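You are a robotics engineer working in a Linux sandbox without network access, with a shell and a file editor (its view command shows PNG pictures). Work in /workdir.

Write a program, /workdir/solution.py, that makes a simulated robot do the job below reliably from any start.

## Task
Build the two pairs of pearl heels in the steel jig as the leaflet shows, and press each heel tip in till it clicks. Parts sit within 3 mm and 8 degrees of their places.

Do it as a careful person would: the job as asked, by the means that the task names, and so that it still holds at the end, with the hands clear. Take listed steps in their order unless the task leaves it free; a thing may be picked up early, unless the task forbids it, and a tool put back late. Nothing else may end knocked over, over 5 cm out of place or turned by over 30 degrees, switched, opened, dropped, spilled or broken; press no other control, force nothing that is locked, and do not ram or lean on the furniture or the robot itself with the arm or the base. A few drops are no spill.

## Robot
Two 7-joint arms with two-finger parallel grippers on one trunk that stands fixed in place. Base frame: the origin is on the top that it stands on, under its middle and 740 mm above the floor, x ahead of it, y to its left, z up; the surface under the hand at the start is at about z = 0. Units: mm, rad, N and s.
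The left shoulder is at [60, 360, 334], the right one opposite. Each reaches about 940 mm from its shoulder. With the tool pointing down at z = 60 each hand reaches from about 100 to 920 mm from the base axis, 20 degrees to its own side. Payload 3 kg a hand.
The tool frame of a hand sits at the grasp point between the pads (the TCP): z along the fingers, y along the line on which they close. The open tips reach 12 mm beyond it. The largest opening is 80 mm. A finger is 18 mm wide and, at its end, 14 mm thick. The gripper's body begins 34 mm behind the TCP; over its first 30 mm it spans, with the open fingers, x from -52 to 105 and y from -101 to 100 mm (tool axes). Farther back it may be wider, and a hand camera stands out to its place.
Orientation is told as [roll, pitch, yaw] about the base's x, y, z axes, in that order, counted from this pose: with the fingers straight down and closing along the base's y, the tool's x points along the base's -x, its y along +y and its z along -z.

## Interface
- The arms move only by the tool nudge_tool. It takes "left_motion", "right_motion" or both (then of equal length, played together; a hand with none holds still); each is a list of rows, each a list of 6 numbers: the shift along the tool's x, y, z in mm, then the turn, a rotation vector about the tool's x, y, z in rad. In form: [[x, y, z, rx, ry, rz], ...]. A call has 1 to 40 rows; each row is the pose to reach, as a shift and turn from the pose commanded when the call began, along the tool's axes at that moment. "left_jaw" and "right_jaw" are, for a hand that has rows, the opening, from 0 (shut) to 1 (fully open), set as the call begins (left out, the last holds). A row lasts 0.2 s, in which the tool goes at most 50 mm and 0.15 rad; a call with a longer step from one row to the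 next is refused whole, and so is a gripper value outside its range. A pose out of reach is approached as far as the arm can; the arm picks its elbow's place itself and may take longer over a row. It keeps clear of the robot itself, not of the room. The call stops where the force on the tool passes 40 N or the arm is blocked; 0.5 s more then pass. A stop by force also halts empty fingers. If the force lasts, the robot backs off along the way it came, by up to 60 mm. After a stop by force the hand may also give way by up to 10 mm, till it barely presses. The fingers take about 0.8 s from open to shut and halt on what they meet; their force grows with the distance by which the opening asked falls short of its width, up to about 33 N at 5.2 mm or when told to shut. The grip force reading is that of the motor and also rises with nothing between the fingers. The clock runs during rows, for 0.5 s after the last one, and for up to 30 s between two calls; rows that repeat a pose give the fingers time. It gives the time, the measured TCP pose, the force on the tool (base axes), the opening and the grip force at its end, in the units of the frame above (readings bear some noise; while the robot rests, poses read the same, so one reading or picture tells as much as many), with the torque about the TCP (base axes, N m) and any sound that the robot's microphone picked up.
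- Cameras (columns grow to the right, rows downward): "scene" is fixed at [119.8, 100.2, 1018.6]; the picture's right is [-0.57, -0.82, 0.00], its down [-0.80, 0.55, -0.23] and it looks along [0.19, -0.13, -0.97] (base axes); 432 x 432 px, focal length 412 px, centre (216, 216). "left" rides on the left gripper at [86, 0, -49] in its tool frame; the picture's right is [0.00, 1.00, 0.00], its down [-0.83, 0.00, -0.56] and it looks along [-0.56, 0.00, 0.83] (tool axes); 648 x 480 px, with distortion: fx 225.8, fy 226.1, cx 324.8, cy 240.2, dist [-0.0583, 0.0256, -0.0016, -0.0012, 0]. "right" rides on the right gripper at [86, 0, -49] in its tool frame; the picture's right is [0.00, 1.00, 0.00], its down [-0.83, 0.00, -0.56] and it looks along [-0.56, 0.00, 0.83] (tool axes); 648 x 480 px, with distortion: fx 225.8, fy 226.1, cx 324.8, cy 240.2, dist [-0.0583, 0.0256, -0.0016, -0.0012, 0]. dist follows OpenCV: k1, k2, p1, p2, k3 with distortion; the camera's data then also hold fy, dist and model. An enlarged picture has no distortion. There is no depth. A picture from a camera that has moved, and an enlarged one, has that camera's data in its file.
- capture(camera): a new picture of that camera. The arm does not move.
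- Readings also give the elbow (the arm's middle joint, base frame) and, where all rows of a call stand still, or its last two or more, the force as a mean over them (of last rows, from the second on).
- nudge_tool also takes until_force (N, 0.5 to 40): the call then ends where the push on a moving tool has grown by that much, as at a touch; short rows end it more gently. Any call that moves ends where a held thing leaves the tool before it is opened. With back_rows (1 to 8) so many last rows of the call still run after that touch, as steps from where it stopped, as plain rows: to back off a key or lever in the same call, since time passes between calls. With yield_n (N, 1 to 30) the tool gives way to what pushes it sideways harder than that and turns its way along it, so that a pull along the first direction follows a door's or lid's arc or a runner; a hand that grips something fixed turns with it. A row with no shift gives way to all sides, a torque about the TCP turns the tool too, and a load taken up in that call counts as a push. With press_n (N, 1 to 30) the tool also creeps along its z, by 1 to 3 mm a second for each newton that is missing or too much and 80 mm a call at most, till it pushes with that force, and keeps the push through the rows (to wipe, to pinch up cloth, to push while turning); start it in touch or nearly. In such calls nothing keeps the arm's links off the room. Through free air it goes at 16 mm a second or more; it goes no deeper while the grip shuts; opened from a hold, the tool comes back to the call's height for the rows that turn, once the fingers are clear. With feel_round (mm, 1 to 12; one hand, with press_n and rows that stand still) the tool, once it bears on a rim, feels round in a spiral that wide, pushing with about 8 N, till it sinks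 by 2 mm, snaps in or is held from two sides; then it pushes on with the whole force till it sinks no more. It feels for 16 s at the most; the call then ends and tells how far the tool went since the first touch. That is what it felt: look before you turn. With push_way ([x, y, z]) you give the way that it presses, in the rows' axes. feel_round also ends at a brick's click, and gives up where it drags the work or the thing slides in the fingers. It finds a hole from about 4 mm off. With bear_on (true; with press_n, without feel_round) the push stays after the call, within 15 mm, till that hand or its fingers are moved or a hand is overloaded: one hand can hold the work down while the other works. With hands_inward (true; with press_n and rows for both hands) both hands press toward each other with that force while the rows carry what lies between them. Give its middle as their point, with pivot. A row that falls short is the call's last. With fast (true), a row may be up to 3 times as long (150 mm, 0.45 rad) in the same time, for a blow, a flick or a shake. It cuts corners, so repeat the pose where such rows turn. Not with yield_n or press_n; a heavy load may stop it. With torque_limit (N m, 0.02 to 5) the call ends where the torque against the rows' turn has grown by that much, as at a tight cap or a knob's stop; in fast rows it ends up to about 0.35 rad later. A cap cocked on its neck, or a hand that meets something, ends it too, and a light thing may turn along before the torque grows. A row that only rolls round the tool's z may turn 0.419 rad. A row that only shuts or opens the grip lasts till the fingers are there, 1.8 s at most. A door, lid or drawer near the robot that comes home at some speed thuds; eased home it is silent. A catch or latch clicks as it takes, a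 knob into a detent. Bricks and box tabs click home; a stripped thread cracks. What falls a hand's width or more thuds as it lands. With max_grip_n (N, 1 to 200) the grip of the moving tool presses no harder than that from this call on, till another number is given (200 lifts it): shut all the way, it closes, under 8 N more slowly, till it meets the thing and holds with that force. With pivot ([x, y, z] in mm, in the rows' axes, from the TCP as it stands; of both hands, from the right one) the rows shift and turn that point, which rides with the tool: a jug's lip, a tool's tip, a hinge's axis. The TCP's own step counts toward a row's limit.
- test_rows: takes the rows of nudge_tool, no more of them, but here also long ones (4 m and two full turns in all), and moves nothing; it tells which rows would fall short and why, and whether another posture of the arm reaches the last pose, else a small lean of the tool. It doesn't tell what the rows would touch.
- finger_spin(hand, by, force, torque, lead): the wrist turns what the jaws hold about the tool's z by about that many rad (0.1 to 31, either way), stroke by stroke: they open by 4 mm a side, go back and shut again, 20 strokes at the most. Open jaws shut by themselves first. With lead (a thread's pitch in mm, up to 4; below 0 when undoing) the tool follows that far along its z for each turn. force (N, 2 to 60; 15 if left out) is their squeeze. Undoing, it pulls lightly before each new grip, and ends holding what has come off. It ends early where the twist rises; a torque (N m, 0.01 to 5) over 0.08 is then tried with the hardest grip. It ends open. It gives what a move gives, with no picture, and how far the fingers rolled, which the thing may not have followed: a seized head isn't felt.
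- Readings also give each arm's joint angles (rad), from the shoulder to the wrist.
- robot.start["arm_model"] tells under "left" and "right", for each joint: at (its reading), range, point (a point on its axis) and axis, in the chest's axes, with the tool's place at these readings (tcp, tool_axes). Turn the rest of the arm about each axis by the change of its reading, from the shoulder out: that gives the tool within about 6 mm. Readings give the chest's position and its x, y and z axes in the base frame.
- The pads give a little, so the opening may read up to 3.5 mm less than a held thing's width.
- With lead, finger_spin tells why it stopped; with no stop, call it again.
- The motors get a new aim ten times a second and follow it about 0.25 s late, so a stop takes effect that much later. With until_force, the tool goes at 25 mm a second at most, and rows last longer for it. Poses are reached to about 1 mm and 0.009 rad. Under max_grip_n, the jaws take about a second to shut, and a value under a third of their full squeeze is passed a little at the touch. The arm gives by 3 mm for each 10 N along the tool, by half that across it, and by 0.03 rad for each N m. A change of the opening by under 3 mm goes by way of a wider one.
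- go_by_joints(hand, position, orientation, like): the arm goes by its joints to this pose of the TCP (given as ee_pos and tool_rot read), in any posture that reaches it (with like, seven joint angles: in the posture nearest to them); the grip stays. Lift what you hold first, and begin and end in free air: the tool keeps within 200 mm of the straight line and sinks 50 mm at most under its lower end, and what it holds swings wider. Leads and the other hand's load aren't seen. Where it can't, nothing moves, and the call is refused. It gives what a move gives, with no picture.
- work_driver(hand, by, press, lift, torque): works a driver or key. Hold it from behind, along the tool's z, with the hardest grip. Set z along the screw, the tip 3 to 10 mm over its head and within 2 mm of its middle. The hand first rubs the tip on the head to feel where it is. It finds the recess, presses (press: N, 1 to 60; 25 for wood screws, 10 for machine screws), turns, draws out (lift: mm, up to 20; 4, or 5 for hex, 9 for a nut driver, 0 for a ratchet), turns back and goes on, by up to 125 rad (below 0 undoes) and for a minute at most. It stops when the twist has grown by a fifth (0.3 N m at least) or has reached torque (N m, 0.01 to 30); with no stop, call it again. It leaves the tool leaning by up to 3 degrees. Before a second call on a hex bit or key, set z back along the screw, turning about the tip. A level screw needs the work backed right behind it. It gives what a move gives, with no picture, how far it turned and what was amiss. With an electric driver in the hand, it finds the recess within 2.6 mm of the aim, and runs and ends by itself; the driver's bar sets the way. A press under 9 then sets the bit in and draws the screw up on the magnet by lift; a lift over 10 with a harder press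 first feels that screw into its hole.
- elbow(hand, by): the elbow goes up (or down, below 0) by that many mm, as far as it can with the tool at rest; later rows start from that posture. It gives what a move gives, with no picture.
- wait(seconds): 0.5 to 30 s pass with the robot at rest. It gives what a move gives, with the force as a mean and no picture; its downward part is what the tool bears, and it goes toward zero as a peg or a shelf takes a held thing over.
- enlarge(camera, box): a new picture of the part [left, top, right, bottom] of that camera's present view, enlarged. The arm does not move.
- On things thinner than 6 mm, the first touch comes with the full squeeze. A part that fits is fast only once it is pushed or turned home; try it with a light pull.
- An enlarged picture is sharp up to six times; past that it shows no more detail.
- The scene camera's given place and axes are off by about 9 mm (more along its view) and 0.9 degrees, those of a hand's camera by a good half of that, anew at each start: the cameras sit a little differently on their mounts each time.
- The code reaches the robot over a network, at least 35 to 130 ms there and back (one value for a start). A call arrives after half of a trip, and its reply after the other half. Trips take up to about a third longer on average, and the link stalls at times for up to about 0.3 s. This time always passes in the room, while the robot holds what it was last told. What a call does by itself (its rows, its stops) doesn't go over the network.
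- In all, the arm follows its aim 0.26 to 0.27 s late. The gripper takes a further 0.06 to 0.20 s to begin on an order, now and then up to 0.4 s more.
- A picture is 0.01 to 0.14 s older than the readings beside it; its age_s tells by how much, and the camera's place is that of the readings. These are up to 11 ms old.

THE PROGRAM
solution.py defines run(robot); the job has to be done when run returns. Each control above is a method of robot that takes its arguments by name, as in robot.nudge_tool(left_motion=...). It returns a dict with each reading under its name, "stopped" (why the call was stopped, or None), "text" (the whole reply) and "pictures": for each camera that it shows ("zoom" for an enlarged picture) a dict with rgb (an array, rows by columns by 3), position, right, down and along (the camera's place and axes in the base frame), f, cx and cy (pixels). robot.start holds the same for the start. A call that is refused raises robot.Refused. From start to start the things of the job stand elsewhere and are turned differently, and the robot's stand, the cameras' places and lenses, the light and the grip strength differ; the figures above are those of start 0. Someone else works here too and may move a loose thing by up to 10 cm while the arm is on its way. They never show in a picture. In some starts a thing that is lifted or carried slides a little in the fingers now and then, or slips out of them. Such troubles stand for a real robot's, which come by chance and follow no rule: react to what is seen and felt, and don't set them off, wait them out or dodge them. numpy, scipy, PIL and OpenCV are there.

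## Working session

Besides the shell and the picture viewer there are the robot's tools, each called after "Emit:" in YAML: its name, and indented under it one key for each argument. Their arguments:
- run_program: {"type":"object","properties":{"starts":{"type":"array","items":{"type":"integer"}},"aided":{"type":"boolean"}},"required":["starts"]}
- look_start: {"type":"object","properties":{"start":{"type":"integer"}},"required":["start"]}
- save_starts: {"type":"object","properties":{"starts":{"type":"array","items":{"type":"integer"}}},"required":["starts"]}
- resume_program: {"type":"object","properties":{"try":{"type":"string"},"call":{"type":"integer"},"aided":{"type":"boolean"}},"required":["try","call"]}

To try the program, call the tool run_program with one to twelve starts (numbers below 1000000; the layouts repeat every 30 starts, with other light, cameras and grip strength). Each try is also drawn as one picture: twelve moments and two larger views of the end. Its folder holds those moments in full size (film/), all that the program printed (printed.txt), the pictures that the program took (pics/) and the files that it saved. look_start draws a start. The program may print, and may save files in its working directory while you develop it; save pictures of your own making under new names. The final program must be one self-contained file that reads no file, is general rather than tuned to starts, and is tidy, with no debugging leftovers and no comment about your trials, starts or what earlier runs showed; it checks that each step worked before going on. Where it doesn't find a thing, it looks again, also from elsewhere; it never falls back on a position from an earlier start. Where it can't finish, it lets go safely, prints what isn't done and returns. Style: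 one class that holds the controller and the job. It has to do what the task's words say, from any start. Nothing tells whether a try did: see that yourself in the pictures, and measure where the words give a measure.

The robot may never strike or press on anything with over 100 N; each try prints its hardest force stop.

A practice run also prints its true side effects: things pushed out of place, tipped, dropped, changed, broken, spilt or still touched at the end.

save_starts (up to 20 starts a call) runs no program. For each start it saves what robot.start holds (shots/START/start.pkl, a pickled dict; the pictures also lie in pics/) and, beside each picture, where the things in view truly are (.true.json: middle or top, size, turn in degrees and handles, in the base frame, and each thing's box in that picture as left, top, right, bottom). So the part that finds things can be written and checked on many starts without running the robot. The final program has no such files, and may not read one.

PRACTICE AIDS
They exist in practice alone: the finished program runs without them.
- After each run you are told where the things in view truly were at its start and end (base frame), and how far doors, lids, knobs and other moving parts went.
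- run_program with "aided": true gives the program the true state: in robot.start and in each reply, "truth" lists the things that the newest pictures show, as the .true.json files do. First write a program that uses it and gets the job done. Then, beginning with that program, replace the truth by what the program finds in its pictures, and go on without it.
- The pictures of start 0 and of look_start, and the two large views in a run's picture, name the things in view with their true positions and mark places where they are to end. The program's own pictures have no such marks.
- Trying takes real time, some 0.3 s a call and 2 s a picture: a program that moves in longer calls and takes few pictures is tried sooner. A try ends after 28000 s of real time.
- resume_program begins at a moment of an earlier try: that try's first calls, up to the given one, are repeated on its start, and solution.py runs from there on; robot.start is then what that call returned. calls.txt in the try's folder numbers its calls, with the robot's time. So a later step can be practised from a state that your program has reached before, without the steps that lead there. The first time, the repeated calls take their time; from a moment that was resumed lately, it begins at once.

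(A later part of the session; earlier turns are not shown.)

Emit:
run_program:
  starts: [3,4,6,12,16,1]

```text
start 3: the program ran to its end; ended at 1187 s after 813 calls; force stops 0; side effects: none; picture: runs/023_start3/film.png
truly, at the start (base frame, mm): keeper plate middle [466.0, -296.0, 25.0], turned -90.0 degrees; pink heel block middle [290.0, 91.0, 39.0], turned 128.0 degrees; gold crystal ring middle [246.0, -660.0, 13.0], turned 47.0 degrees; white pearl middle [421.0, 17.0, 22.0], turned 104.0 degrees; pink heel block middle [287.0, -483.0, 39.0], turned -52.0 degrees; gold crystal ring middle [193.0, 5.0, 13.0], turned 159.0 degrees; white pearl middle [367.0, -486.0, 22.0], turned 109.0 degrees; silver heel block middle [45.0, -553.0, 30.0], turned -107.0 degrees; silver crystal ring middle [376.0, -78.0, 13.0], turned -56.0 degrees; grey pearl middle [363.0, -686.0, 22.0], turned -176.0 degrees; silver heel block middle [408.0, 117.0, 39.0], turned -135.0 degrees; silver crystal ring middle [184.0, -323.0, 13.0], turned 165.0 degrees; heel tip middle [358.0, -24.0, 21.0], turned 85.0 degrees; heel tip middle [455.0, -111.0, 21.0], turned -126.0 degrees; heel tip middle [446.0, -481.0, 21.0], turned -111.0 degrees; heel tip middle [193.0, -514.0, 21.0], turned 106.0 degrees
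truly, at the end (base frame, mm): keeper plate middle [352.0, -296.0, 38.0], turned -90.0 degrees; pink heel block middle [354.0, -209.0, 49.0], turned -89.0 degrees; white pearl middle [352.0, -209.0, 66.0], turned 89.0 degrees; pink heel block middle [354.0, -267.0, 49.0], turned -90.0 degrees; white pearl middle [351.0, -267.0, 66.0], turned 153.0 degrees; silver heel block middle [354.0, -383.0, 49.0], turned -92.0 degrees; silver crystal ring middle [351.0, -325.0, 75.0], turned -70.0 degrees; grey pearl middle [352.0, -325.0, 58.0], turned -148.0 degrees; silver heel block middle [354.0, -325.0, 49.0], turned -92.0 degrees; silver crystal ring middle [352.0, -383.0, 75.0], turned -119.0 degrees; grey pearl middle [352.0, -383.0, 58.0], turned 165.0 degrees; heel tip middle [351.0, -267.0, 80.0], turned 65.0 degrees; heel tip middle [351.0, -209.0, 80.0], turned -140.0 degrees; heel tip middle [352.0, -325.0, 80.0], turned -95.0 degrees; heel tip middle [351.0, -383.0, 80.0], turned 140.0 degrees
Setback: the gold ring has moved.
Setback: the right hand does not get there that way.
Setback: the left hand does not get there that way.
Both pairs of heels are built, and all four tips are pressed home.

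start 4: the program ran to its end; ended at 1683 s after 1060 calls; force stops 1, the hardest at 40 N; side effects: none; picture: runs/023_start4/film.png
truly, at the start (base frame, mm): keeper plate middle [466.0, 104.0, 25.0], turned -90.0 degrees; pink heel block middle [189.0, 345.0, 39.0], turned -115.0 degrees; gold crystal ring middle [261.0, -145.0, 13.0], turned -113.0 degrees; white pearl middle [484.0, 365.0, 22.0], turned 120.0 degrees; pink heel block middle [146.0, -113.0, 30.0], turned -7.0 degrees; gold crystal ring middle [174.0, 264.0, 10.0], turned -104.0 degrees; white pearl middle [319.0, -66.0, 22.0], turned -102.0 degrees; silver heel block middle [434.0, -110.0, 39.0], turned 67.0 degrees; grey pearl middle [491.0, -195.0, 22.0], turned -159.0 degrees; silver heel block middle [364.0, 485.0, 39.0], turned 149.0 degrees; silver crystal ring middle [257.0, -215.0, 13.0], turned 0.0 degrees; grey pearl middle [292.0, 462.0, 22.0], turned -139.0 degrees; heel tip middle [208.0, 225.0, 21.0], turned 61.0 degrees; heel tip middle [238.0, 442.0, 21.0], turned -131.0 degrees; heel tip middle [151.0, 102.0, 12.0], turned -160.0 degrees; heel tip middle [208.0, -185.0, 21.0], turned -53.0 degrees
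truly, at the end (base frame, mm): keeper plate middle [351.0, 104.0, 38.0], turned -90.0 degrees; pink heel block middle [354.0, 133.0, 49.0], turned -85.0 degrees; gold crystal ring middle [351.0, 191.0, 49.0], turned -37.0 degrees; white pearl middle [351.0, 133.0, 66.0], turned -20.0 degrees; pink heel block middle [353.0, 191.0, 49.0], turned -89.0 degrees; gold crystal ring middle [351.0, 133.0, 49.0], turned -100.0 degrees; white pearl middle [351.0, 191.0, 66.0], turned -83.0 degrees; silver heel block middle [353.0, 75.0, 49.0], turned -91.0 degrees; silver crystal ring middle [351.0, 17.0, 75.0], turned 155.0 degrees; grey pearl middle [351.0, 75.0, 58.0], turned -129.0 degrees; silver heel block middle [354.0, 17.0, 49.0], turned -91.0 degrees; silver crystal ring middle [351.0, 75.0, 75.0], turned 27.0 degrees; grey pearl middle [351.0, 17.0, 58.0], turned 3.0 degrees; heel tip middle [351.0, 133.0, 80.0], turned 36.0 degrees; heel tip middle [351.0, 17.0, 80.0], turned -42.0 degrees; heel tip middle [351.0, 75.0, 80.0], turned -175.0 degrees
Setback: the pink block is not seen in its place.
Setback: the pink block is no longer there.
Setback: the ring does not sit in the fingers as it should.
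Setback: the ring has slipped.
Both pairs of heels are built, and all four tips are pressed home.

start 6: the program ran to its end; ended at 1244 s after 809 calls; force stops 0; side effects: none; picture: runs/023_start6/film.png
truly, at the start (base frame, mm): keeper plate middle [466.0, -296.0, 25.0], turned -90.0 degrees; pink heel block middle [499.0, -2.0, 39.0], turned 75.0 degrees; gold crystal ring middle [346.0, -656.0, 13.0], turned 116.0 degrees; white pearl middle [320.0, -20.0, 22.0], turned -8.0 degrees; pink heel block middle [205.0, -422.0, 39.0], turned 57.0 degrees; gold crystal ring middle [190.0, -121.0, 13.0], turned -147.0 degrees; white pearl middle [192.0, -199.0, 22.0], turned 164.0 degrees; silver heel block middle [476.0, -596.0, 39.0], turned -51.0 degrees; silver crystal ring middle [312.0, 27.0, 13.0], turned 8.0 degrees; grey pearl middle [182.0, -285.0, 22.0], turned 8.0 degrees; silver heel block middle [460.0, 88.0, 39.0], turned 120.0 degrees; grey pearl middle [196.0, 66.0, 22.0], turned 61.0 degrees; heel tip middle [242.0, -52.0, 21.0], turned -2.0 degrees; heel tip middle [241.0, -520.0, 21.0], turned -28.0 degrees; heel tip middle [233.0, -15.0, 21.0], turned -143.0 degrees; heel tip middle [389.0, -628.0, 21.0], turned -167.0 degrees
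truly, at the end (base frame, mm): keeper plate middle [351.0, -296.0, 38.0], turned -90.0 degrees; pink heel block middle [354.0, -209.0, 49.0], turned -92.0 degrees; gold crystal ring middle [351.0, -267.0, 49.0], turned 145.0 degrees; white pearl middle [352.0, -209.0, 66.0], turned -23.0 degrees; pink heel block middle [353.0, -267.0, 49.0], turned -91.0 degrees; gold crystal ring middle [351.0, -209.0, 49.0], turned -131.0 degrees; white pearl middle [351.0, -267.0, 66.0], turned -166.0 degrees; silver heel block middle [353.0, -383.0, 49.0], turned -91.0 degrees; silver crystal ring middle [351.0, -325.0, 75.0], turned -9.0 degrees; grey pearl middle [352.0, -383.0, 58.0], turned 82.0 degrees; silver heel block middle [354.0, -325.0, 49.0], turned -91.0 degrees; silver crystal ring middle [352.0, -383.0, 75.0], turned -179.0 degrees; grey pearl middle [351.0, -326.0, 58.0], turned 16.0 degrees; heel tip middle [351.0, -267.0, 80.0], turned -63.0 degrees; heel tip middle [351.0, -383.0, 80.0], turned 16.0 degrees; heel tip middle [351.0, -325.0, 80.0], turned -141.0 degrees
Setback: the right hand does not get there that way.
Both pairs of heels are built, and all four tips are pressed home.

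start 12: the program ran to its end; ended at 1332 s after 851 calls; force stops 0; side effects: none; picture: runs/023_start12/film.png
truly, at the start (base frame, mm): keeper plate middle [466.0, -96.0, 25.0], turned -90.0 degrees; pink heel block middle [389.0, 322.0, 39.0], turned 50.0 degrees; gold crystal ring middle [192.0, -309.0, 13.0], turned 58.0 degrees; pink heel block middle [286.0, -475.0, 39.0], turned 155.0 degrees; gold crystal ring middle [351.0, 143.0, 13.0], turned -117.0 degrees; white pearl middle [153.0, -167.0, 13.0], turned -168.0 degrees; silver heel block middle [158.0, -242.0, 34.0], turned 107.0 degrees; silver crystal ring middle [186.0, -12.0, 13.0], turned 116.0 degrees; grey pearl middle [448.0, -457.0, 22.0], turned -49.0 degrees; silver heel block middle [317.0, 225.0, 39.0], turned -137.0 degrees; silver crystal ring middle [253.0, -261.0, 13.0], turned -88.0 degrees; heel tip middle [270.0, -60.0, 18.0], turned 91.0 degrees; heel tip middle [234.0, 96.0, 21.0], turned -145.0 degrees; heel tip middle [346.0, -306.0, 21.0], turned 160.0 degrees; heel tip middle [467.0, -349.0, 21.0], turned -20.0 degrees; heel leaflet middle [625.0, -111.0, 133.0], turned -89.0 degrees
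truly, at the end (base frame, mm): keeper plate middle [352.0, -96.0, 38.0], turned -90.0 degrees; pink heel block middle [353.0, -9.0, 49.0], turned -90.0 degrees; gold crystal ring middle [352.0, -66.0, 49.0], turned -17.0 degrees; white pearl middle [351.0, -9.0, 66.0], turned -135.0 degrees; pink heel block middle [354.0, -67.0, 49.0], turned -90.0 degrees; gold crystal ring middle [351.0, -9.0, 49.0], turned -145.0 degrees; white pearl middle [352.0, -67.0, 66.0], turned -124.0 degrees; silver heel block middle [354.0, -183.0, 49.0], turned -89.0 degrees; silver crystal ring middle [351.0, -183.0, 75.0], turned 131.0 degrees; grey pearl middle [351.0, -125.0, 58.0], turned -2.0 degrees; silver heel block middle [353.0, -125.0, 49.0], turned -90.0 degrees; silver crystal ring middle [351.0, -125.0, 75.0], turned -59.0 degrees; grey pearl middle [351.0, -183.0, 58.0], turned 99.0 degrees; heel tip middle [351.0, -183.0, 80.0], turned -68.0 degrees; heel tip middle [351.0, -125.0, 80.0], turned -108.0 degrees; heel tip middle [351.0, -9.0, 80.0], turned 173.0 degrees
Setback: the pink block has moved.
Setback: the right hand does not get there that way.
Setback: the black tip is no longer there.
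Both pairs of heels are built, and all four tips are pressed home.

start 16: the program ran to its end; ended at 1274 s after 798 calls; force stops 0; side effects: none; picture: runs/023_start16/film.png
truly, at the start (base frame, mm): keeper plate middle [466.0, -196.0, 25.0], turned -90.0 degrees; pink heel block middle [361.0, 122.0, 39.0], turned 111.0 degrees; gold crystal ring middle [182.0, -322.0, 13.0], turned 176.0 degrees; white pearl middle [460.0, 104.0, 22.0], turned 23.0 degrees; pink heel block middle [168.0, -490.0, 36.0], turned 171.0 degrees; gold crystal ring middle [250.0, 180.0, 13.0], turned 104.0 degrees; white pearl middle [431.0, -385.0, 22.0], turned 152.0 degrees; silver heel block middle [241.0, -507.0, 39.0], turned -19.0 degrees; silver crystal ring middle [405.0, -303.0, 13.0], turned 173.0 degrees; grey pearl middle [329.0, -510.0, 22.0], turned -138.0 degrees; silver heel block middle [409.0, 208.0, 39.0], turned -111.0 degrees; silver crystal ring middle [193.0, -434.0, 13.0], turned 116.0 degrees; grey pearl middle [192.0, 118.0, 22.0], turned -18.0 degrees; heel tip middle [162.0, 76.0, 12.0], turned 49.0 degrees; heel tip middle [232.0, -37.0, 21.0], turned -109.0 degrees; heel tip middle [240.0, 78.0, 21.0], turned -13.0 degrees
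truly, at the end (base frame, mm): keeper plate middle [351.0, -196.0, 38.0], turned -90.0 degrees; pink heel block middle [354.0, -109.0, 49.0], turned -91.0 degrees; gold crystal ring middle [351.0, -167.0, 49.0], turned -169.0 degrees; white pearl middle [351.0, -109.0, 66.0], turned 8.0 degrees; pink heel block middle [353.0, -167.0, 49.0], turned -90.0 degrees; gold crystal ring middle [351.0, -109.0, 49.0], turned 90.0 degrees; white pearl middle [351.0, -167.0, 66.0], turned 124.0 degrees; silver heel block middle [354.0, -283.0, 49.0], turned -87.0 degrees; silver crystal ring middle [351.0, -225.0, 75.0], turned 178.0 degrees; grey pearl middle [351.0, -283.0, 58.0], turned -123.0 degrees; silver heel block middle [354.0, -225.0, 49.0], turned -90.0 degrees; silver crystal ring middle [351.0, -283.0, 75.0], turned 100.0 degrees; grey pearl middle [352.0, -225.0, 58.0], turned -53.0 degrees; heel tip middle [352.0, -283.0, 80.0], turned 30.0 degrees; heel tip middle [351.0, -167.0, 80.0], turned -128.0 degrees; heel tip middle [352.0, -225.0, 80.0], turned -70.0 degrees
Setback: the silver block has moved.
Both pairs of heels are built, and all four tips are pressed home.

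start 1: the program ran to its end; ended at 1307 s after 856 calls; force stops 0; side effects: none; picture: runs/023_start1/film.png
truly, at the start (base frame, mm): keeper plate middle [466.0, 104.0, 25.0], turned -90.0 degrees; pink heel block middle [475.0, 448.0, 39.0], turned -81.0 degrees; gold crystal ring middle [177.0, -33.0, 11.0], turned 22.0 degrees; white pearl middle [294.0, 442.0, 22.0], turned -101.0 degrees; pink heel block middle [456.0, -267.0, 39.0], turned -82.0 degrees; gold crystal ring middle [200.0, 148.0, 13.0], turned -88.0 degrees; white pearl middle [240.0, -61.0, 22.0], turned -109.0 degrees; silver heel block middle [446.0, -103.0, 39.0], turned -51.0 degrees; silver crystal ring middle [470.0, 321.0, 13.0], turned -72.0 degrees; grey pearl middle [409.0, -210.0, 22.0], turned 75.0 degrees; silver heel block middle [340.0, 505.0, 39.0], turned -97.0 degrees; silver crystal ring middle [197.0, -233.0, 13.0], turned -127.0 degrees; grey pearl middle [334.0, 315.0, 22.0], turned -16.0 degrees; heel tip middle [277.0, 300.0, 21.0], turned 85.0 degrees; heel tip middle [230.0, 239.0, 21.0], turned 72.0 degrees; heel tip middle [386.0, 311.0, 21.0], turned -94.0 degrees
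truly, at the end (base frame, mm): keeper plate middle [351.0, 104.0, 38.0], turned -90.0 degrees; pink heel block middle [353.0, 133.0, 49.0], turned -91.0 degrees; gold crystal ring middle [351.0, 133.0, 49.0], turned 20.0 degrees; white pearl middle [351.0, 133.0, 66.0], turned 20.0 degrees; pink heel block middle [354.0, 192.0, 49.0], turned -90.0 degrees; gold crystal ring middle [351.0, 192.0, 49.0], turned -117.0 degrees; white pearl middle [351.0, 192.0, 66.0], turned -109.0 degrees; silver heel block middle [354.0, 75.0, 49.0], turned -91.0 degrees; silver crystal ring middle [351.0, 76.0, 75.0], turned -117.0 degrees; grey pearl middle [351.0, 18.0, 58.0], turned 103.0 degrees; silver heel block middle [353.0, 18.0, 49.0], turned -91.0 degrees; silver crystal ring middle [352.0, 18.0, 75.0], turned -81.0 degrees; grey pearl middle [351.0, 75.0, 58.0], turned -29.0 degrees; heel tip middle [351.0, 18.0, 80.0], turned 52.0 degrees; heel tip middle [351.0, 76.0, 80.0], turned 40.0 degrees; heel tip middle [351.0, 133.0, 80.0], turned 34.0 degrees
Setback: the pink block has moved.
Both pairs of heels are built, and all four tips are pressed home.
```

```bash
cd /workdir && grep -n -v "^  " runs/023_start4/log.txt | grep -n -E "SETBACK|REFUSED|short" | cut -c1-200; grep -n -E "stopped in|blocked" runs/023_start4/log.txt | grep -v FORCE | cut -c1-330
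```

```text
49:115:SETBACK the pink block is not seen in its place
50:130:SETBACK the pink block is no longer there
120:350:SETBACK the ring does not sit in the fingers as it should
123:376:SETBACK the ring has slipped
207:632:802 go_by_joints REFUSED it found no way there; nothing moved {'hand': 'left', 'position': [190.965, 476.741, 104.99], 'orientation': [-0.048, 0.461, 0.494], 'like': [0.369, -1.526, -1.639, 2.
345:  453 nu l t 777 [260.4, -144.8, 21.2] [0.0, 0.0, -1.902] F [0.6, 0.3, -0.4] w 25.7 0.0 {'left_jaw': 0.0} stopped in row 1 (left hand): the force on the tool passed its limit at 40 N (the readings are from after the stop) {'stops so far': '1, the hardest at 40 N'}
375:  509 nu l t 882 [260.0, -145.8, 122.2] [0.002, -0.002, -1.326] F [0.9, 0.2, 0.9] w 0.0 16.2  stopped in row 10 (left hand): the held thing left the tool {'stops so far': '1, the hardest at 40 N'}
```

View /workdir/runs/023_start4/film.png

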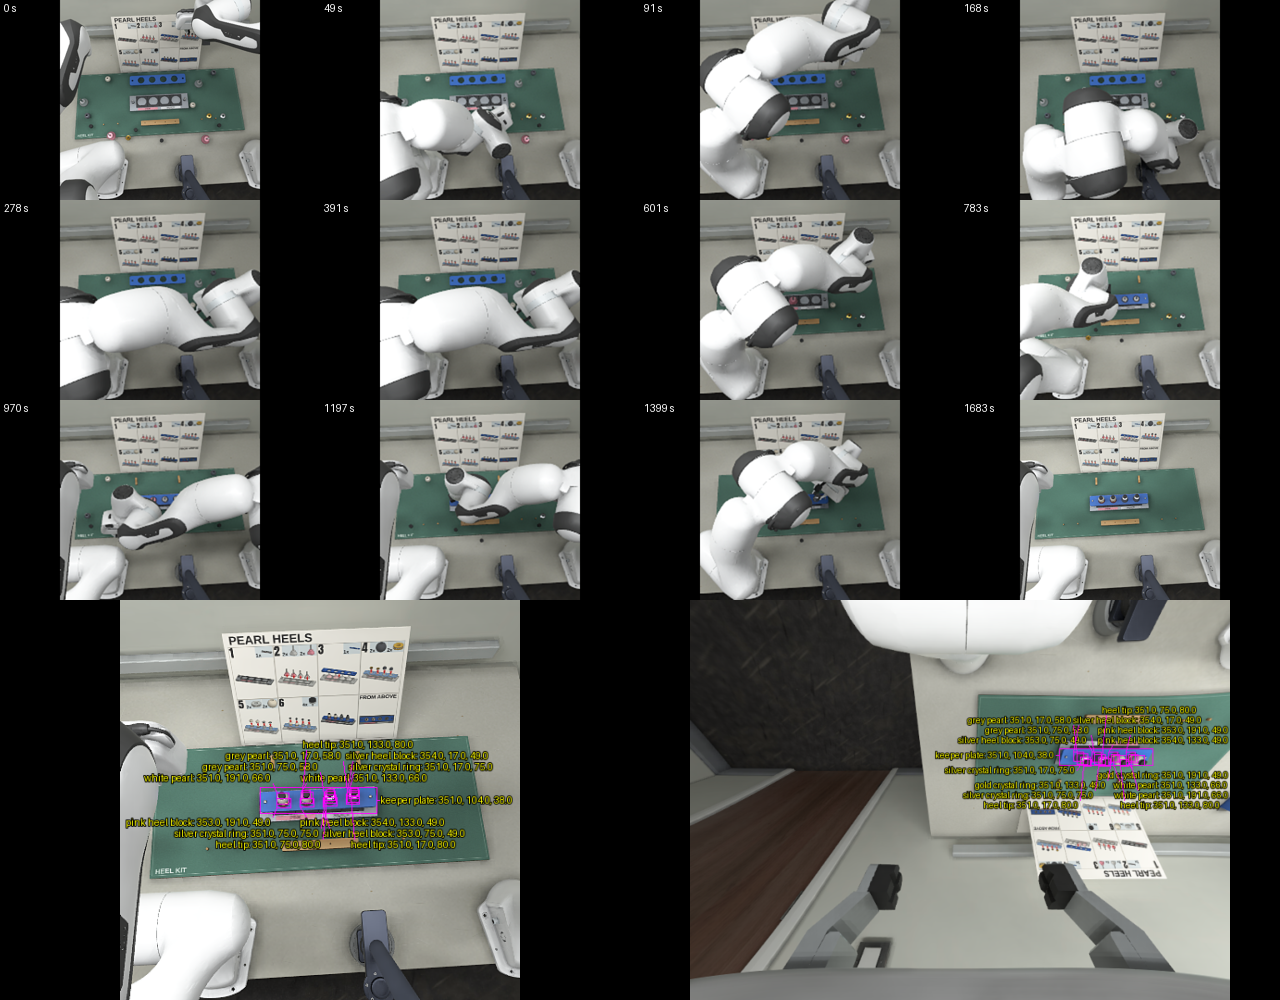

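```bash
cd /workdir && sed -n '85,165p' runs/023_start4/log.txt | cut -c1-210; echo ......; sed -n '332,392p' runs/023_start4/log.txt | cut -c1-210
```

```text
peck block 6 [-0.48  0.5   0.29]
  113 nu l t 200 [350.2, 192.1, 71.7] [0.0, -0.022, -1.401] F [-0.8, 0.9, 4.6] w 7.9 21.1 {'until_force': 5.4} stopped in row 5 (left hand): FORCE 
peck block 7 [-0.01  0.11  0.19]
  114 nu l t 202 [350.3, 192.0, 71.7] [-0.003, -0.024, -1.401] F [-1.0, -0.7, 2.6] w 7.9 21.0 {'until_force': 5.6} stopped in row 6 (left hand): FORCE 
peck block 8 [-0.04 -0.11  0.2 ]
  115 nu l t 203 [349.0, 193.6, 71.6] [-0.003, -0.024, -1.401] F [-0.9, 0.1, 1.5] w 7.9 21.4 {'until_force': 5.8} stopped in row 6 (left hand): FORCE 
peck block 9 [-1.34  1.49  0.1 ]
  116 nu l t 205 [350.9, 189.6, 71.3] [-0.005, -0.024, -1.401] F [0.9, 0.1, 1.0] w 7.9 20.9 {'until_force': 6.0} stopped in row 6 (left hand): FORCE 
peck block 10 [ 0.46 -2.53 -0.2 ]
  117 nu l t 207 [350.8, 193.2, 71.1] [-0.002, -0.027, -1.393] F [1.6, 0.1, 1.2] w 7.9 21.1 {'until_force': 6.2} stopped in row 6 (left hand): FORCE 
peck block 11 [ 0.54  0.95 -0.4 ]
  118 nu l t 209 [348.9, 191.0, 71.5] [-0.002, -0.026, -1.402] F [-0.6, -0.1, -0.8] w 7.9 20.8 {'until_force': 6.4} stopped in row 6 (left hand): FORCE 
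peck block 12 [-1.38 -1.2  -0.  ]
  119 nu l t 210 [351.2, 192.1, 71.0] [-0.002, -0.026, -1.402] F [0.3, 0.0, 0.2] w 7.9 21.0 {'until_force': 6.6} stopped in row 6 (left hand): FORCE 
peck block 13 [ 0.92 -0.1  -0.5 ]
  120 nu l t 212 [349.6, 194.0, 70.9] [-0.002, -0.018, -1.4] F [0.2, -0.4, 0.6] w 7.9 20.9 {'until_force': 6.8} stopped in row 6 (left hand): FORCE 
peck block 14 [-0.74  2.19 -0.61]
  121 nu l t 214 [350.1, 190.3, 70.5] [-0.005, -0.026, -1.402] F [-0.9, 0.1, 4.2] w 7.9 21.4 {'until_force': 7.0} stopped in row 7 (left hand): FORCE 
peck block 15 [-0.32 -1.92 -1.  ]
  122 nu l t 231 [348.5, 201.0, 64.8] [0.035, -0.007, -1.368] F [-0.4, 1.4, 5.8] w 7.8 21.0 {'press_n': 6, 'feel_round': 2}  {'the left tool went since the first touch': [-1.8, 10.7, -5.7]}
in [-0.13 10.09 -4.29]
  123 nu l t 232 [348.5, 200.9, 64.7] [0.035, -0.007, -1.368] F [0.3, -0.5, -0.7] w 16.8 0.2 {'left_jaw': 0.21}  
  124 nu l t 234 [348.6, 200.2, 109.9] [0.035, -0.009, -1.368] F [0.9, -0.1, 0.1] w 16.8 0.0   
placed block share 0.25 [ 0.06  0.1  -2.68] lean 0.042
  126 nu l t 236 [347.5, 200.8, 149.1] [0.035, -0.009, -1.368] F [-0.6, -0.8, 0.3] w 16.8 0.0   
  127 nu l t 237 [347.6, 200.8, 149.0] [0.033, -0.007, -1.369] F [0.9, 0.9, 0.0] w 79.9 0.0 {'left_jaw': 1.0}  
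  128 go l t 241 [335.9, 139.2, 128.6] [0.436, 0.08, -0.843] F [0.5, 0.5, -0.7] w 79.9 0.1   
placed block share 0.09 [-0.08  0.07 -2.79] lean 0.060
  130 go l t 243 [385.4, 172.3, 135.2] [0.333, -0.059, 0.667] F [0.3, -0.2, 0.0] w 79.9 0.1   
placed block share 0.09 [-0.11  0.03 -1.68] lean 0.016
SETBACK the pink block is not seen in its place
  132 nu l t 244 [389.3, 168.6, 150.1] [0.331, -0.058, 0.661] F [0.5, 0.4, -0.3] w 79.9 0.0   
  133 go l t 248 [435.2, 140.0, 264.7] [0.003, 0.407, -0.526] F [-0.6, -0.7, -0.3] w 79.9 0.1   
  135 go l t 250 [456.4, 183.8, 264.1] [0.002, 0.407, -0.524] F [0.1, 0.7, 0.0] w 79.9 0.1   
  138 go l t 254 [455.6, -40.3, 265.1] [0.003, 0.405, -0.52] F [-0.7, 0.3, 0.0] w 79.9 0.0   
  143 go l t 267 [188.2, 162.6, 264.2] [-0.002, 0.407, -1.044] F [-0.7, 0.2, 0.8] w 79.9 0.0   
  146 go l t 272 [433.1, 387.6, 264.9] [0.0, 0.405, -1.047] F [0.2, 1.0, 0.8] w 79.9 0.0   
  150 go l t 278 [187.5, -61.7, 264.2] [0.0, 0.408, -1.049] F [-0.4, 0.0, 0.0] w 79.9 0.1   
  154 go l t 286 [384.4, 246.8, 257.1] [0.01, 0.522, -0.262] F [-0.6, 0.5, -1.0] w 79.9 0.0   
  155 go l t 288 [260.7, 501.7, 243.5] [-0.03, 0.641, 0.501] F [0.6, -0.8, 0.5] w 79.9 0.0   
  162 go l t 307 [480.9, 51.9, 309.8] [0.105, 0.101, -3.014] F [0.0, 0.2, -0.3] w 79.9 0.0   
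  163 go l t 309 [378.4, -180.4, 263.8] [0.002, 0.407, 2.098] F [0.1, -0.4, 0.8] w 79.9 0.0   
  168 go l t 320 [220.5, -236.3, 264.3] [0.002, 0.408, -0.005] F [-0.2, 0.6, -0.4] w 79.9 0.0   
  174 go l t 333 [396.8, 71.8, 224.4] [0.0, 0.405, -0.525] F [0.6, -0.4, 0.0] w 79.9 0.0   
  179 go l t 350 [358.8, 154.3, 153.9] [0.002, -0.4, 3.14] F [0.3, -0.7, 0.7] w 79.9 0.1   
SETBACK the pink block is no longer there
  183 go l t 358 [408.6, 121.8, 264.5] [0.004, 0.405, -0.525] F [-0.2, -0.1, -0.7] w 79.9 0.1   
  185 go l t 360 [456.5, 183.2, 264.4] [0.0, 0.405, -0.525] F [0.1, 0.1, -0.1] w 79.9 0.0   
  188 go l t 365 [456.1, -39.9, 264.0] [0.005, 0.403, -0.524] F [-0.2, -0.3, 0.5] w 79.9 0.0   
  193 go l t 376 [187.9, 162.7, 264.1] [0.005, 0.408, -1.042] F [0.5, 0.7, 0.7] w 79.9 0.1   
  198 go l t 386 [188.1, -61.6, 264.8] [0.007, 0.408, -1.049] F [-0.4, -0.6, -0.4] w 79.9 0.0   
  203 go l t 396 [465.9, 437.8, 264.9] [0.005, 0.409, 0.004] F [0.4, 0.7, 0.3] w 79.9 0.1   
  208 go l t 406 [260.5, 502.1, 243.6] [-0.038, 0.637, 0.497] F [-0.4, 0.5, -0.2] w 79.9 0.1   
  214 go l t 420 [481.2, 52.8, 309.5] [0.101, 0.101, -3.012] F [0.3, 0.6, 0.4] w 79.9 0.1   
  215 go l t 422 [379.1, -180.1, 264.7] [0.004, 0.401, 2.094] F [-0.2, -0.6, -0.7] w 79.9 0.2   
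  218 go l t 431 [220.5, -236.2, 264.9] [0.0, 0.401, -0.003] F [0.0, -0.6, 0.4] w 79.9 0.0   
  223 go l t 442 [396.6, 71.8, 224.7] [0.005, 0.407, -0.52] F [-0.1, -1.0, -0.2] w 79.9 0.0   
  229 go l t 462 [350.4, 202.2, 181.6] [-0.002, 0.26, -0.501] F [0.4, -0.5, 0.0] w 79.9 0.1   
  238 nu l t 478 [350.3, 201.0, 181.4] [0.0, 0.262, -0.503] F [0.1, 0.1, 0.1] w 79.9 0.1   
  240 nu l t 482 [350.6, 201.3, 117.0] [-0.002, 0.262, -0.503] F [0.7, -0.3, 0.1] w 22.1 0.2 {'until_force': 10, 'left_jaw': 0.28}  
take block pink trust 0.67 sup 0.45 [349.26 201.81  42.64] [-0.07  0.05 -0.4 ] [ 0. -0.  1.] cost 2.66 True
  242 nu l t 484 [350.8, 201.0, 93.2] [-0.002, 0.262, -0.503] F [0.0, -0.5, 0.1] w 22.1 0.0 {'until_force': 8}  
  243 nu l t 486 [349.2, 201.1, 85.3] [-0.002, 0.262, -0.503] F [-0.5, 0.5, -0.3] w 22.1 0.1 {'until_force': 8}  
  244 nu l t 487 [349.3, 201.7, 77.7] [-0.002, 0.262, -0.503] F [0.0, 0.3, -0.3] w 22.1 0.1 {'until_force': 8}  
  245 nu l t 488 [350.1, 201.9, 71.4] [-0.002, 0.262, -0.503] F [0.2, -0.5, 0.5] w 22.1 0.0 {'until_force': 5}  
at [0.22 0.43 0.27]
  246 nu l t 489 [350.1, 201.9, 71.5] [-0.002, 0.262, -0.503] F [0.9, 0.2, 0.8] w 7.8 20.7 {'left_jaw': 0.0}  
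  247 nu l t 492 [350.4, 202.2, 181.6] [-0.002, 0.262, -0.503] F [-0.6, -1.2, -0.4] w 7.8 21.0   
== CHECKPOINT 247 taken cpu 258
  249 nu l t 493 [352.3, 190.5, 159.1] [-0.005, 0.265, -0.199] F [0.5, 0.0, -1.6] w 7.8 21.8   
load block share 0.68 [-10.96   0.14  46.81] d [ 1.04  0.1  -0.98] turn [-3.    6.68  1.34]
  253 nu l t 494 [352.3, 190.8, 158.4] [-0.003, 0.255, -0.195] F [-0.3, 0.3, -0.8] w 7.8 20.7   
  255 nu l t 498 [352.0, 190.2, 85.7] [-0.003, 0.257, -0.195] F [0.3, 0.5, -0.7] w 7.8 21.0 {'until_force': 8}  
load block share 0.71 [-10.53   0.    46.22] d [ 0.43 -0.14 -0.6 ] turn [ 5.03 -7.08 -6.27]
base jig share 0.77 [0.06 0.07 0.13]
  258 nu l t 499 [353.3, 191.3, 80.5] [-0.003, 0.257, -0.195] F [0.2, 0.0, -0.3] w 7.8 21.0 {'until_force': 8}  
  259 nu l t 500 [352.4, 190.0, 77.9] [-0.005, 0.263, -0.204] F [-0.1, -0.4, -0.6] w 7.8 21.3 {'until_force': 8}  
  260 nu l t 501 [351.9, 190.3, 75.3] [-0.005, 0.265, -0.204] F [0.2, 0.6, -0.8] w 7.8 20.6 {'until_force': 8}  
  261 nu l t 502 [353.0, 190.1, 72.3] [-0.005, 0.263, -0.204] F [0.1, 0.1, 0.0] w 7.8 20.8 {'until_force': 8}  
  262 nu l t 504 [353.1, 191.1, 70.6] [-0.005, 0.263, -0.204] F [0.0, -0.3, 0.2] w 7.8 20.8 {'until_force': 4.0} stopped in row 5 (left hand): FORCE 
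peck block 0 [0.27 0.19 0.91]
......
placed keeper share 0.49 [-0.1  -0.56  0.28] lean 0.007
  434 nu l t 753 [348.8, 104.5, 150.9] [0.089, 0.003, -1.579] F [0.1, -0.4, 0.7] w 61.0 0.0   
  435 nu l t 754 [348.8, 104.6, 150.8] [0.089, 0.003, -1.579] F [0.2, 0.1, 0.7] w 79.9 0.0 {'left_jaw': 1.0}  
== CHECKPOINT 435 done cpu 309
  436 go l t 758 [262.0, -145.3, 131.5] [-0.004, 0.003, -2.042] F [0.5, 0.0, -0.1] w 79.9 0.1   
  445 nu l t 767 [260.5, -145.8, 132.3] [-0.002, -0.002, -1.902] F [0.4, 0.4, -0.2] w 79.9 0.2   
  447 nu l t 770 [260.2, -145.1, 67.1] [-0.002, -0.002, -1.902] F [-0.4, 0.0, 0.3] w 39.5 0.1 {'until_force': 10, 'left_jaw': 0.49}  
take ring gold trust 0.86 sup 0.52 [ 260.68 -145.4    13.02] [-0.18 -0.15 -0.49] [0. 0. 1.] cost 3.78 True
  449 nu l t 772 [261.4, -145.7, 43.3] [-0.002, -0.002, -1.902] F [-0.1, -0.4, 0.9] w 39.5 0.0 {'until_force': 8}  
  450 nu l t 773 [259.4, -146.2, 35.9] [-0.002, -0.002, -1.902] F [-0.1, -0.9, -0.9] w 39.5 0.0 {'until_force': 8}  
  451 nu l t 774 [260.6, -145.3, 28.2] [-0.002, -0.002, -1.902] F [-0.6, -0.1, 1.0] w 39.5 0.1 {'until_force': 8}  
  452 nu l t 776 [260.5, -144.9, 21.1] [0.0, -0.002, -1.902] F [-0.1, -0.3, 0.3] w 39.5 0.1 {'until_force': 5}  
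at [ 0.    0.65 -0.43]
  453 nu l t 777 [260.4, -144.8, 21.2] [0.0, 0.0, -1.902] F [0.6, 0.3, -0.4] w 25.7 0.0 {'left_jaw': 0.0} stopped in row 1 (left hand): the force on the tool passed its limit at 40 N (the readings are from afte
  454 nu l t 780 [261.4, -144.1, 133.0] [0.0, -0.002, -1.902] F [0.2, 0.0, -0.4] w 26.4 0.1   {'stops so far': '1, the hardest at 40 N'}
== CHECKPOINT 454 taken cpu 318
  455 go l t 782 [350.9, 192.2, 122.5] [0.002, -0.004, -1.641] F [0.8, -0.7, 0.1] w 26.4 0.0   {'stops so far': '1, the hardest at 40 N'}
load ring share 0.16 [0.66 0.08 7.36] d [ 1.34  0.08 -1.31] turn [-20.13  89.52 130.58]
SETBACK the ring does not sit in the fingers as it should
  458 nu l t 783 [350.0, 191.5, 149.4] [0.002, -0.002, -1.642] F [-0.1, 0.1, -0.2] w 26.4 0.0   {'stops so far': '1, the hardest at 40 N'}
  459 go l t 786 [431.2, -116.0, 131.6] [-0.002, 0.0, -2.096] F [-0.7, 0.1, 1.8] w 26.4 0.1   {'stops so far': '1, the hardest at 40 N'}
  460 nu l t 790 [430.9, -115.8, 42.1] [-0.002, -0.001, -2.094] F [1.2, -0.6, -0.8] w 26.4 0.0 {'until_force': 8}  {'stops so far': '1, the hardest at 40 N'}
  461 nu l t 794 [431.6, -115.7, 21.4] [-0.002, 0.0, -2.094] F [-0.9, 0.6, 0.6] w 26.3 0.1 {'until_force': 4} stopped in row 17 (left hand): FORCE {'stops so far': '1, the hardest at 40 N'}
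  462 nu l t 795 [431.6, -115.7, 21.4] [-0.002, 0.0, -2.094] F [-0.1, -0.2, 0.0] w 36.2 0.1 {'left_jaw': 0.45}  {'stops so far': '1, the hardest at 40 N'}
  463 nu l t 798 [429.9, -115.5, 149.6] [0.0, -0.001, -2.094] F [0.1, -0.4, 0.1] w 36.2 0.0   {'stops so far': '1, the hardest at 40 N'}
  464 nu l t 799 [430.3, -115.4, 149.6] [-0.002, -0.001, -2.094] F [0.0, -0.9, 0.2] w 80.0 0.1 {'left_jaw': 1.0}  {'stops so far': '1, the hardest at 40 N'}
  465 go l t 801 [399.3, -165.5, 264.8] [-0.002, 0.403, -2.093] F [0.1, 0.6, 1.2] w 80.0 0.0   {'stops so far': '1, the hardest at 40 N'}
  470 go l t 812 [432.9, -61.4, 264.3] [0.003, 0.409, -1.042] F [0.1, -0.4, 0.4] w 80.0 0.0   {'stops so far': '1, the hardest at 40 N'}
  474 go l t 818 [459.1, -206.3, 264.3] [0.004, 0.405, 0.525] F [0.3, -0.2, 0.5] w 80.0 0.0   {'stops so far': '1, the hardest at 40 N'}
  476 go l t 821 [187.8, -61.6, 264.5] [0.004, 0.403, -1.045] F [0.2, 0.0, 0.4] w 80.0 0.1   {'stops so far': '1, the hardest at 40 N'}
  480 go l t 829 [220.7, -236.3, 264.3] [0.009, 0.403, 0.002] F [0.1, -0.3, -0.2] w 80.0 0.1   {'stops so far': '1, the hardest at 40 N'}
  484 go l t 840 [455.9, 183.6, 264.7] [0.0, 0.405, -0.52] F [-0.2, -0.6, -0.6] w 80.0 0.1   {'stops so far': '1, the hardest at 40 N'}
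  489 go l t 853 [188.0, 162.8, 264.1] [0.009, 0.405, -1.045] F [-0.5, 0.7, -0.4] w 80.0 0.1   {'stops so far': '1, the hardest at 40 N'}
  493 go l t 864 [261.0, -146.2, 132.1] [0.002, 0.0, -1.305] F [-0.4, 0.3, 0.5] w 80.0 0.0   {'stops so far': '1, the hardest at 40 N'}
  500 nu l t 870 [260.8, -145.3, 132.7] [0.002, 0.0, -1.328] F [0.8, -0.4, -0.6] w 80.0 0.1   {'stops so far': '1, the hardest at 40 N'}
  502 nu l t 873 [259.3, -145.2, 67.0] [0.002, 0.0, -1.328] F [0.1, 0.5, 0.5] w 38.4 0.0 {'until_force': 10, 'left_jaw': 0.49}  {'stops so far': '1, the hardest at 40 N'}
take ring gold trust 0.84 sup 0.51 [ 260.43 -145.     13.1 ] [-0.05 -0.18 -0.5 ] [-0.  0.  1.] cost 3.76 True
  504 nu l t 875 [260.5, -145.4, 43.2] [0.002, -0.002, -1.328] F [-0.5, 0.7, 0.2] w 38.4 0.0 {'until_force': 8}  {'stops so far': '1, the hardest at 40 N'}
  505 nu l t 876 [260.7, -144.5, 35.8] [0.002, 0.0, -1.328] F [-0.4, -0.7, 0.5] w 38.4 0.1 {'until_force': 8}  {'stops so far': '1, the hardest at 40 N'}
  506 nu l t 877 [260.8, -146.1, 29.1] [0.002, -0.002, -1.328] F [-1.3, -0.4, 0.6] w 38.4 0.2 {'until_force': 8}  {'stops so far': '1, the hardest at 40 N'}
  507 nu l t 879 [259.5, -145.0, 21.3] [0.002, 0.0, -1.328] F [0.4, -0.8, 1.5] w 38.7 0.3 {'until_force': 5}  {'stops so far': '1, the hardest at 40 N'}
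at [-0.88  0.18 -0.3 ]
  508 nu l t 880 [259.4, -144.9, 21.2] [0.0, 0.0, -1.328] F [-0.2, -0.1, 0.5] w 24.0 21.2 {'left_jaw': 0.0}  {'stops so far': '1, the hardest at 40 N'}
  509 nu l t 882 [260.0, -145.8, 122.2] [0.002, -0.002, -1.326] F [0.9, 0.2, 0.9] w 0.0 16.2  stopped in row 10 (left hand): the held thing left the tool {'stops so far': '1, the hardest at 40 N'}
SETBACK the ring has slipped
  510 nu l t 884 [259.7, -144.7, 149.3] [0.002, -0.002, -1.328] F [-0.1, -0.2, 0.0] w 0.0 16.1   {'stops so far': '1, the hardest at 40 N'}
  511 nu l t 885 [259.4, -144.7, 149.1] [0.002, 0.0, -1.326] F [-0.2, -0.3, 0.5] w 80.0 0.1 {'left_jaw': 1.0}  {'stops so far': '1, the hardest at 40 N'}
  512 go l t 888 [287.4, -199.1, 264.3] [0.0, 0.405, -1.045] F [-0.6, 0.8, 0.4] w 80.0 0.1   {'stops so far': '1, the hardest at 40 N'}
  516 go l t 896 [258.7, -147.1, 131.8] [0.003, 0.0, -1.307] F [-0.6, -1.1, 0.2] w 80.0 0.0   {'stops so far': '1, the hardest at 40 N'}
  524 nu l t 906 [258.6, -147.1, 131.6] [0.003, 0.002, -1.325] F [0.1, -0.1, 0.4] w 80.0 0.1   {'stops so far': '1, the hardest at 40 N'}
  526 nu l t 909 [258.7, -146.4, 67.3] [0.003, 0.004, -1.325] F [0.3, -0.3, -0.1] w 39.2 0.1 {'until_force': 10, 'left_jaw': 0.49}  {'stops so far': '1, the hardest at 40 N'}
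take ring gold trust 0.85 sup 0.51 [ 258.16 -146.76   13.05] [ 0.01 -0.18 -0.51] [-0.  0.  1.] cost 3.77 True
  528 nu l t 911 [258.8, -147.0, 43.8] [0.003, 0.004, -1.325] F [0.2, 0.4, -0.7] w 39.2 0.0 {'until_force': 8}  {'stops so far': '1, the hardest at 40 N'}
  529 nu l t 912 [257.5, -147.1, 35.5] [0.003, 0.004, -1.325] F [0.3, 0.4, -0.3] w 39.2 0.1 {'until_force': 8}  {'stops so far': '1, the hardest at 40 N'}
  530 nu l t 914 [258.3, -146.4, 29.0] [0.003, 0.004, -1.325] F [-0.3, -0.1, -0.1] w 39.2 0.0 {'until_force': 8}  {'stops so far': '1, the hardest at 40 N'}
  531 nu l t 915 [257.9, -146.7, 21.7] [0.003, 0.002, -1.325] F [0.4, 0.3, 0.1] w 39.2 0.1 {'until_force': 5}  {'stops so far': '1, the hardest at 40 N'}
at [-0.27  0.24  0.16]
  532 nu l t 916 [257.9, -146.7, 21.5] [0.003, 0.004, -1.325] F [0.6, -0.5, -0.1] w 24.0 21.3 {'left_jaw': 0.0}  {'stops so far': '1, the hardest at 40 N'}
  533 nu l t 918 [258.7, -146.3, 130.8] [0.004, 0.0, -1.328] F [0.3, 0.0, -0.5] w 24.0 21.2   {'stops so far': '1, the hardest at 40 N'}
== CHECKPOINT 533 taken cpu 386
  534 go l t 920 [350.6, 191.5, 122.6] [0.007, 0.004, -0.018] F [-0.3, -0.9, 0.6] w 24.0 20.8   {'stops so far': '1, the hardest at 40 N'}
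```

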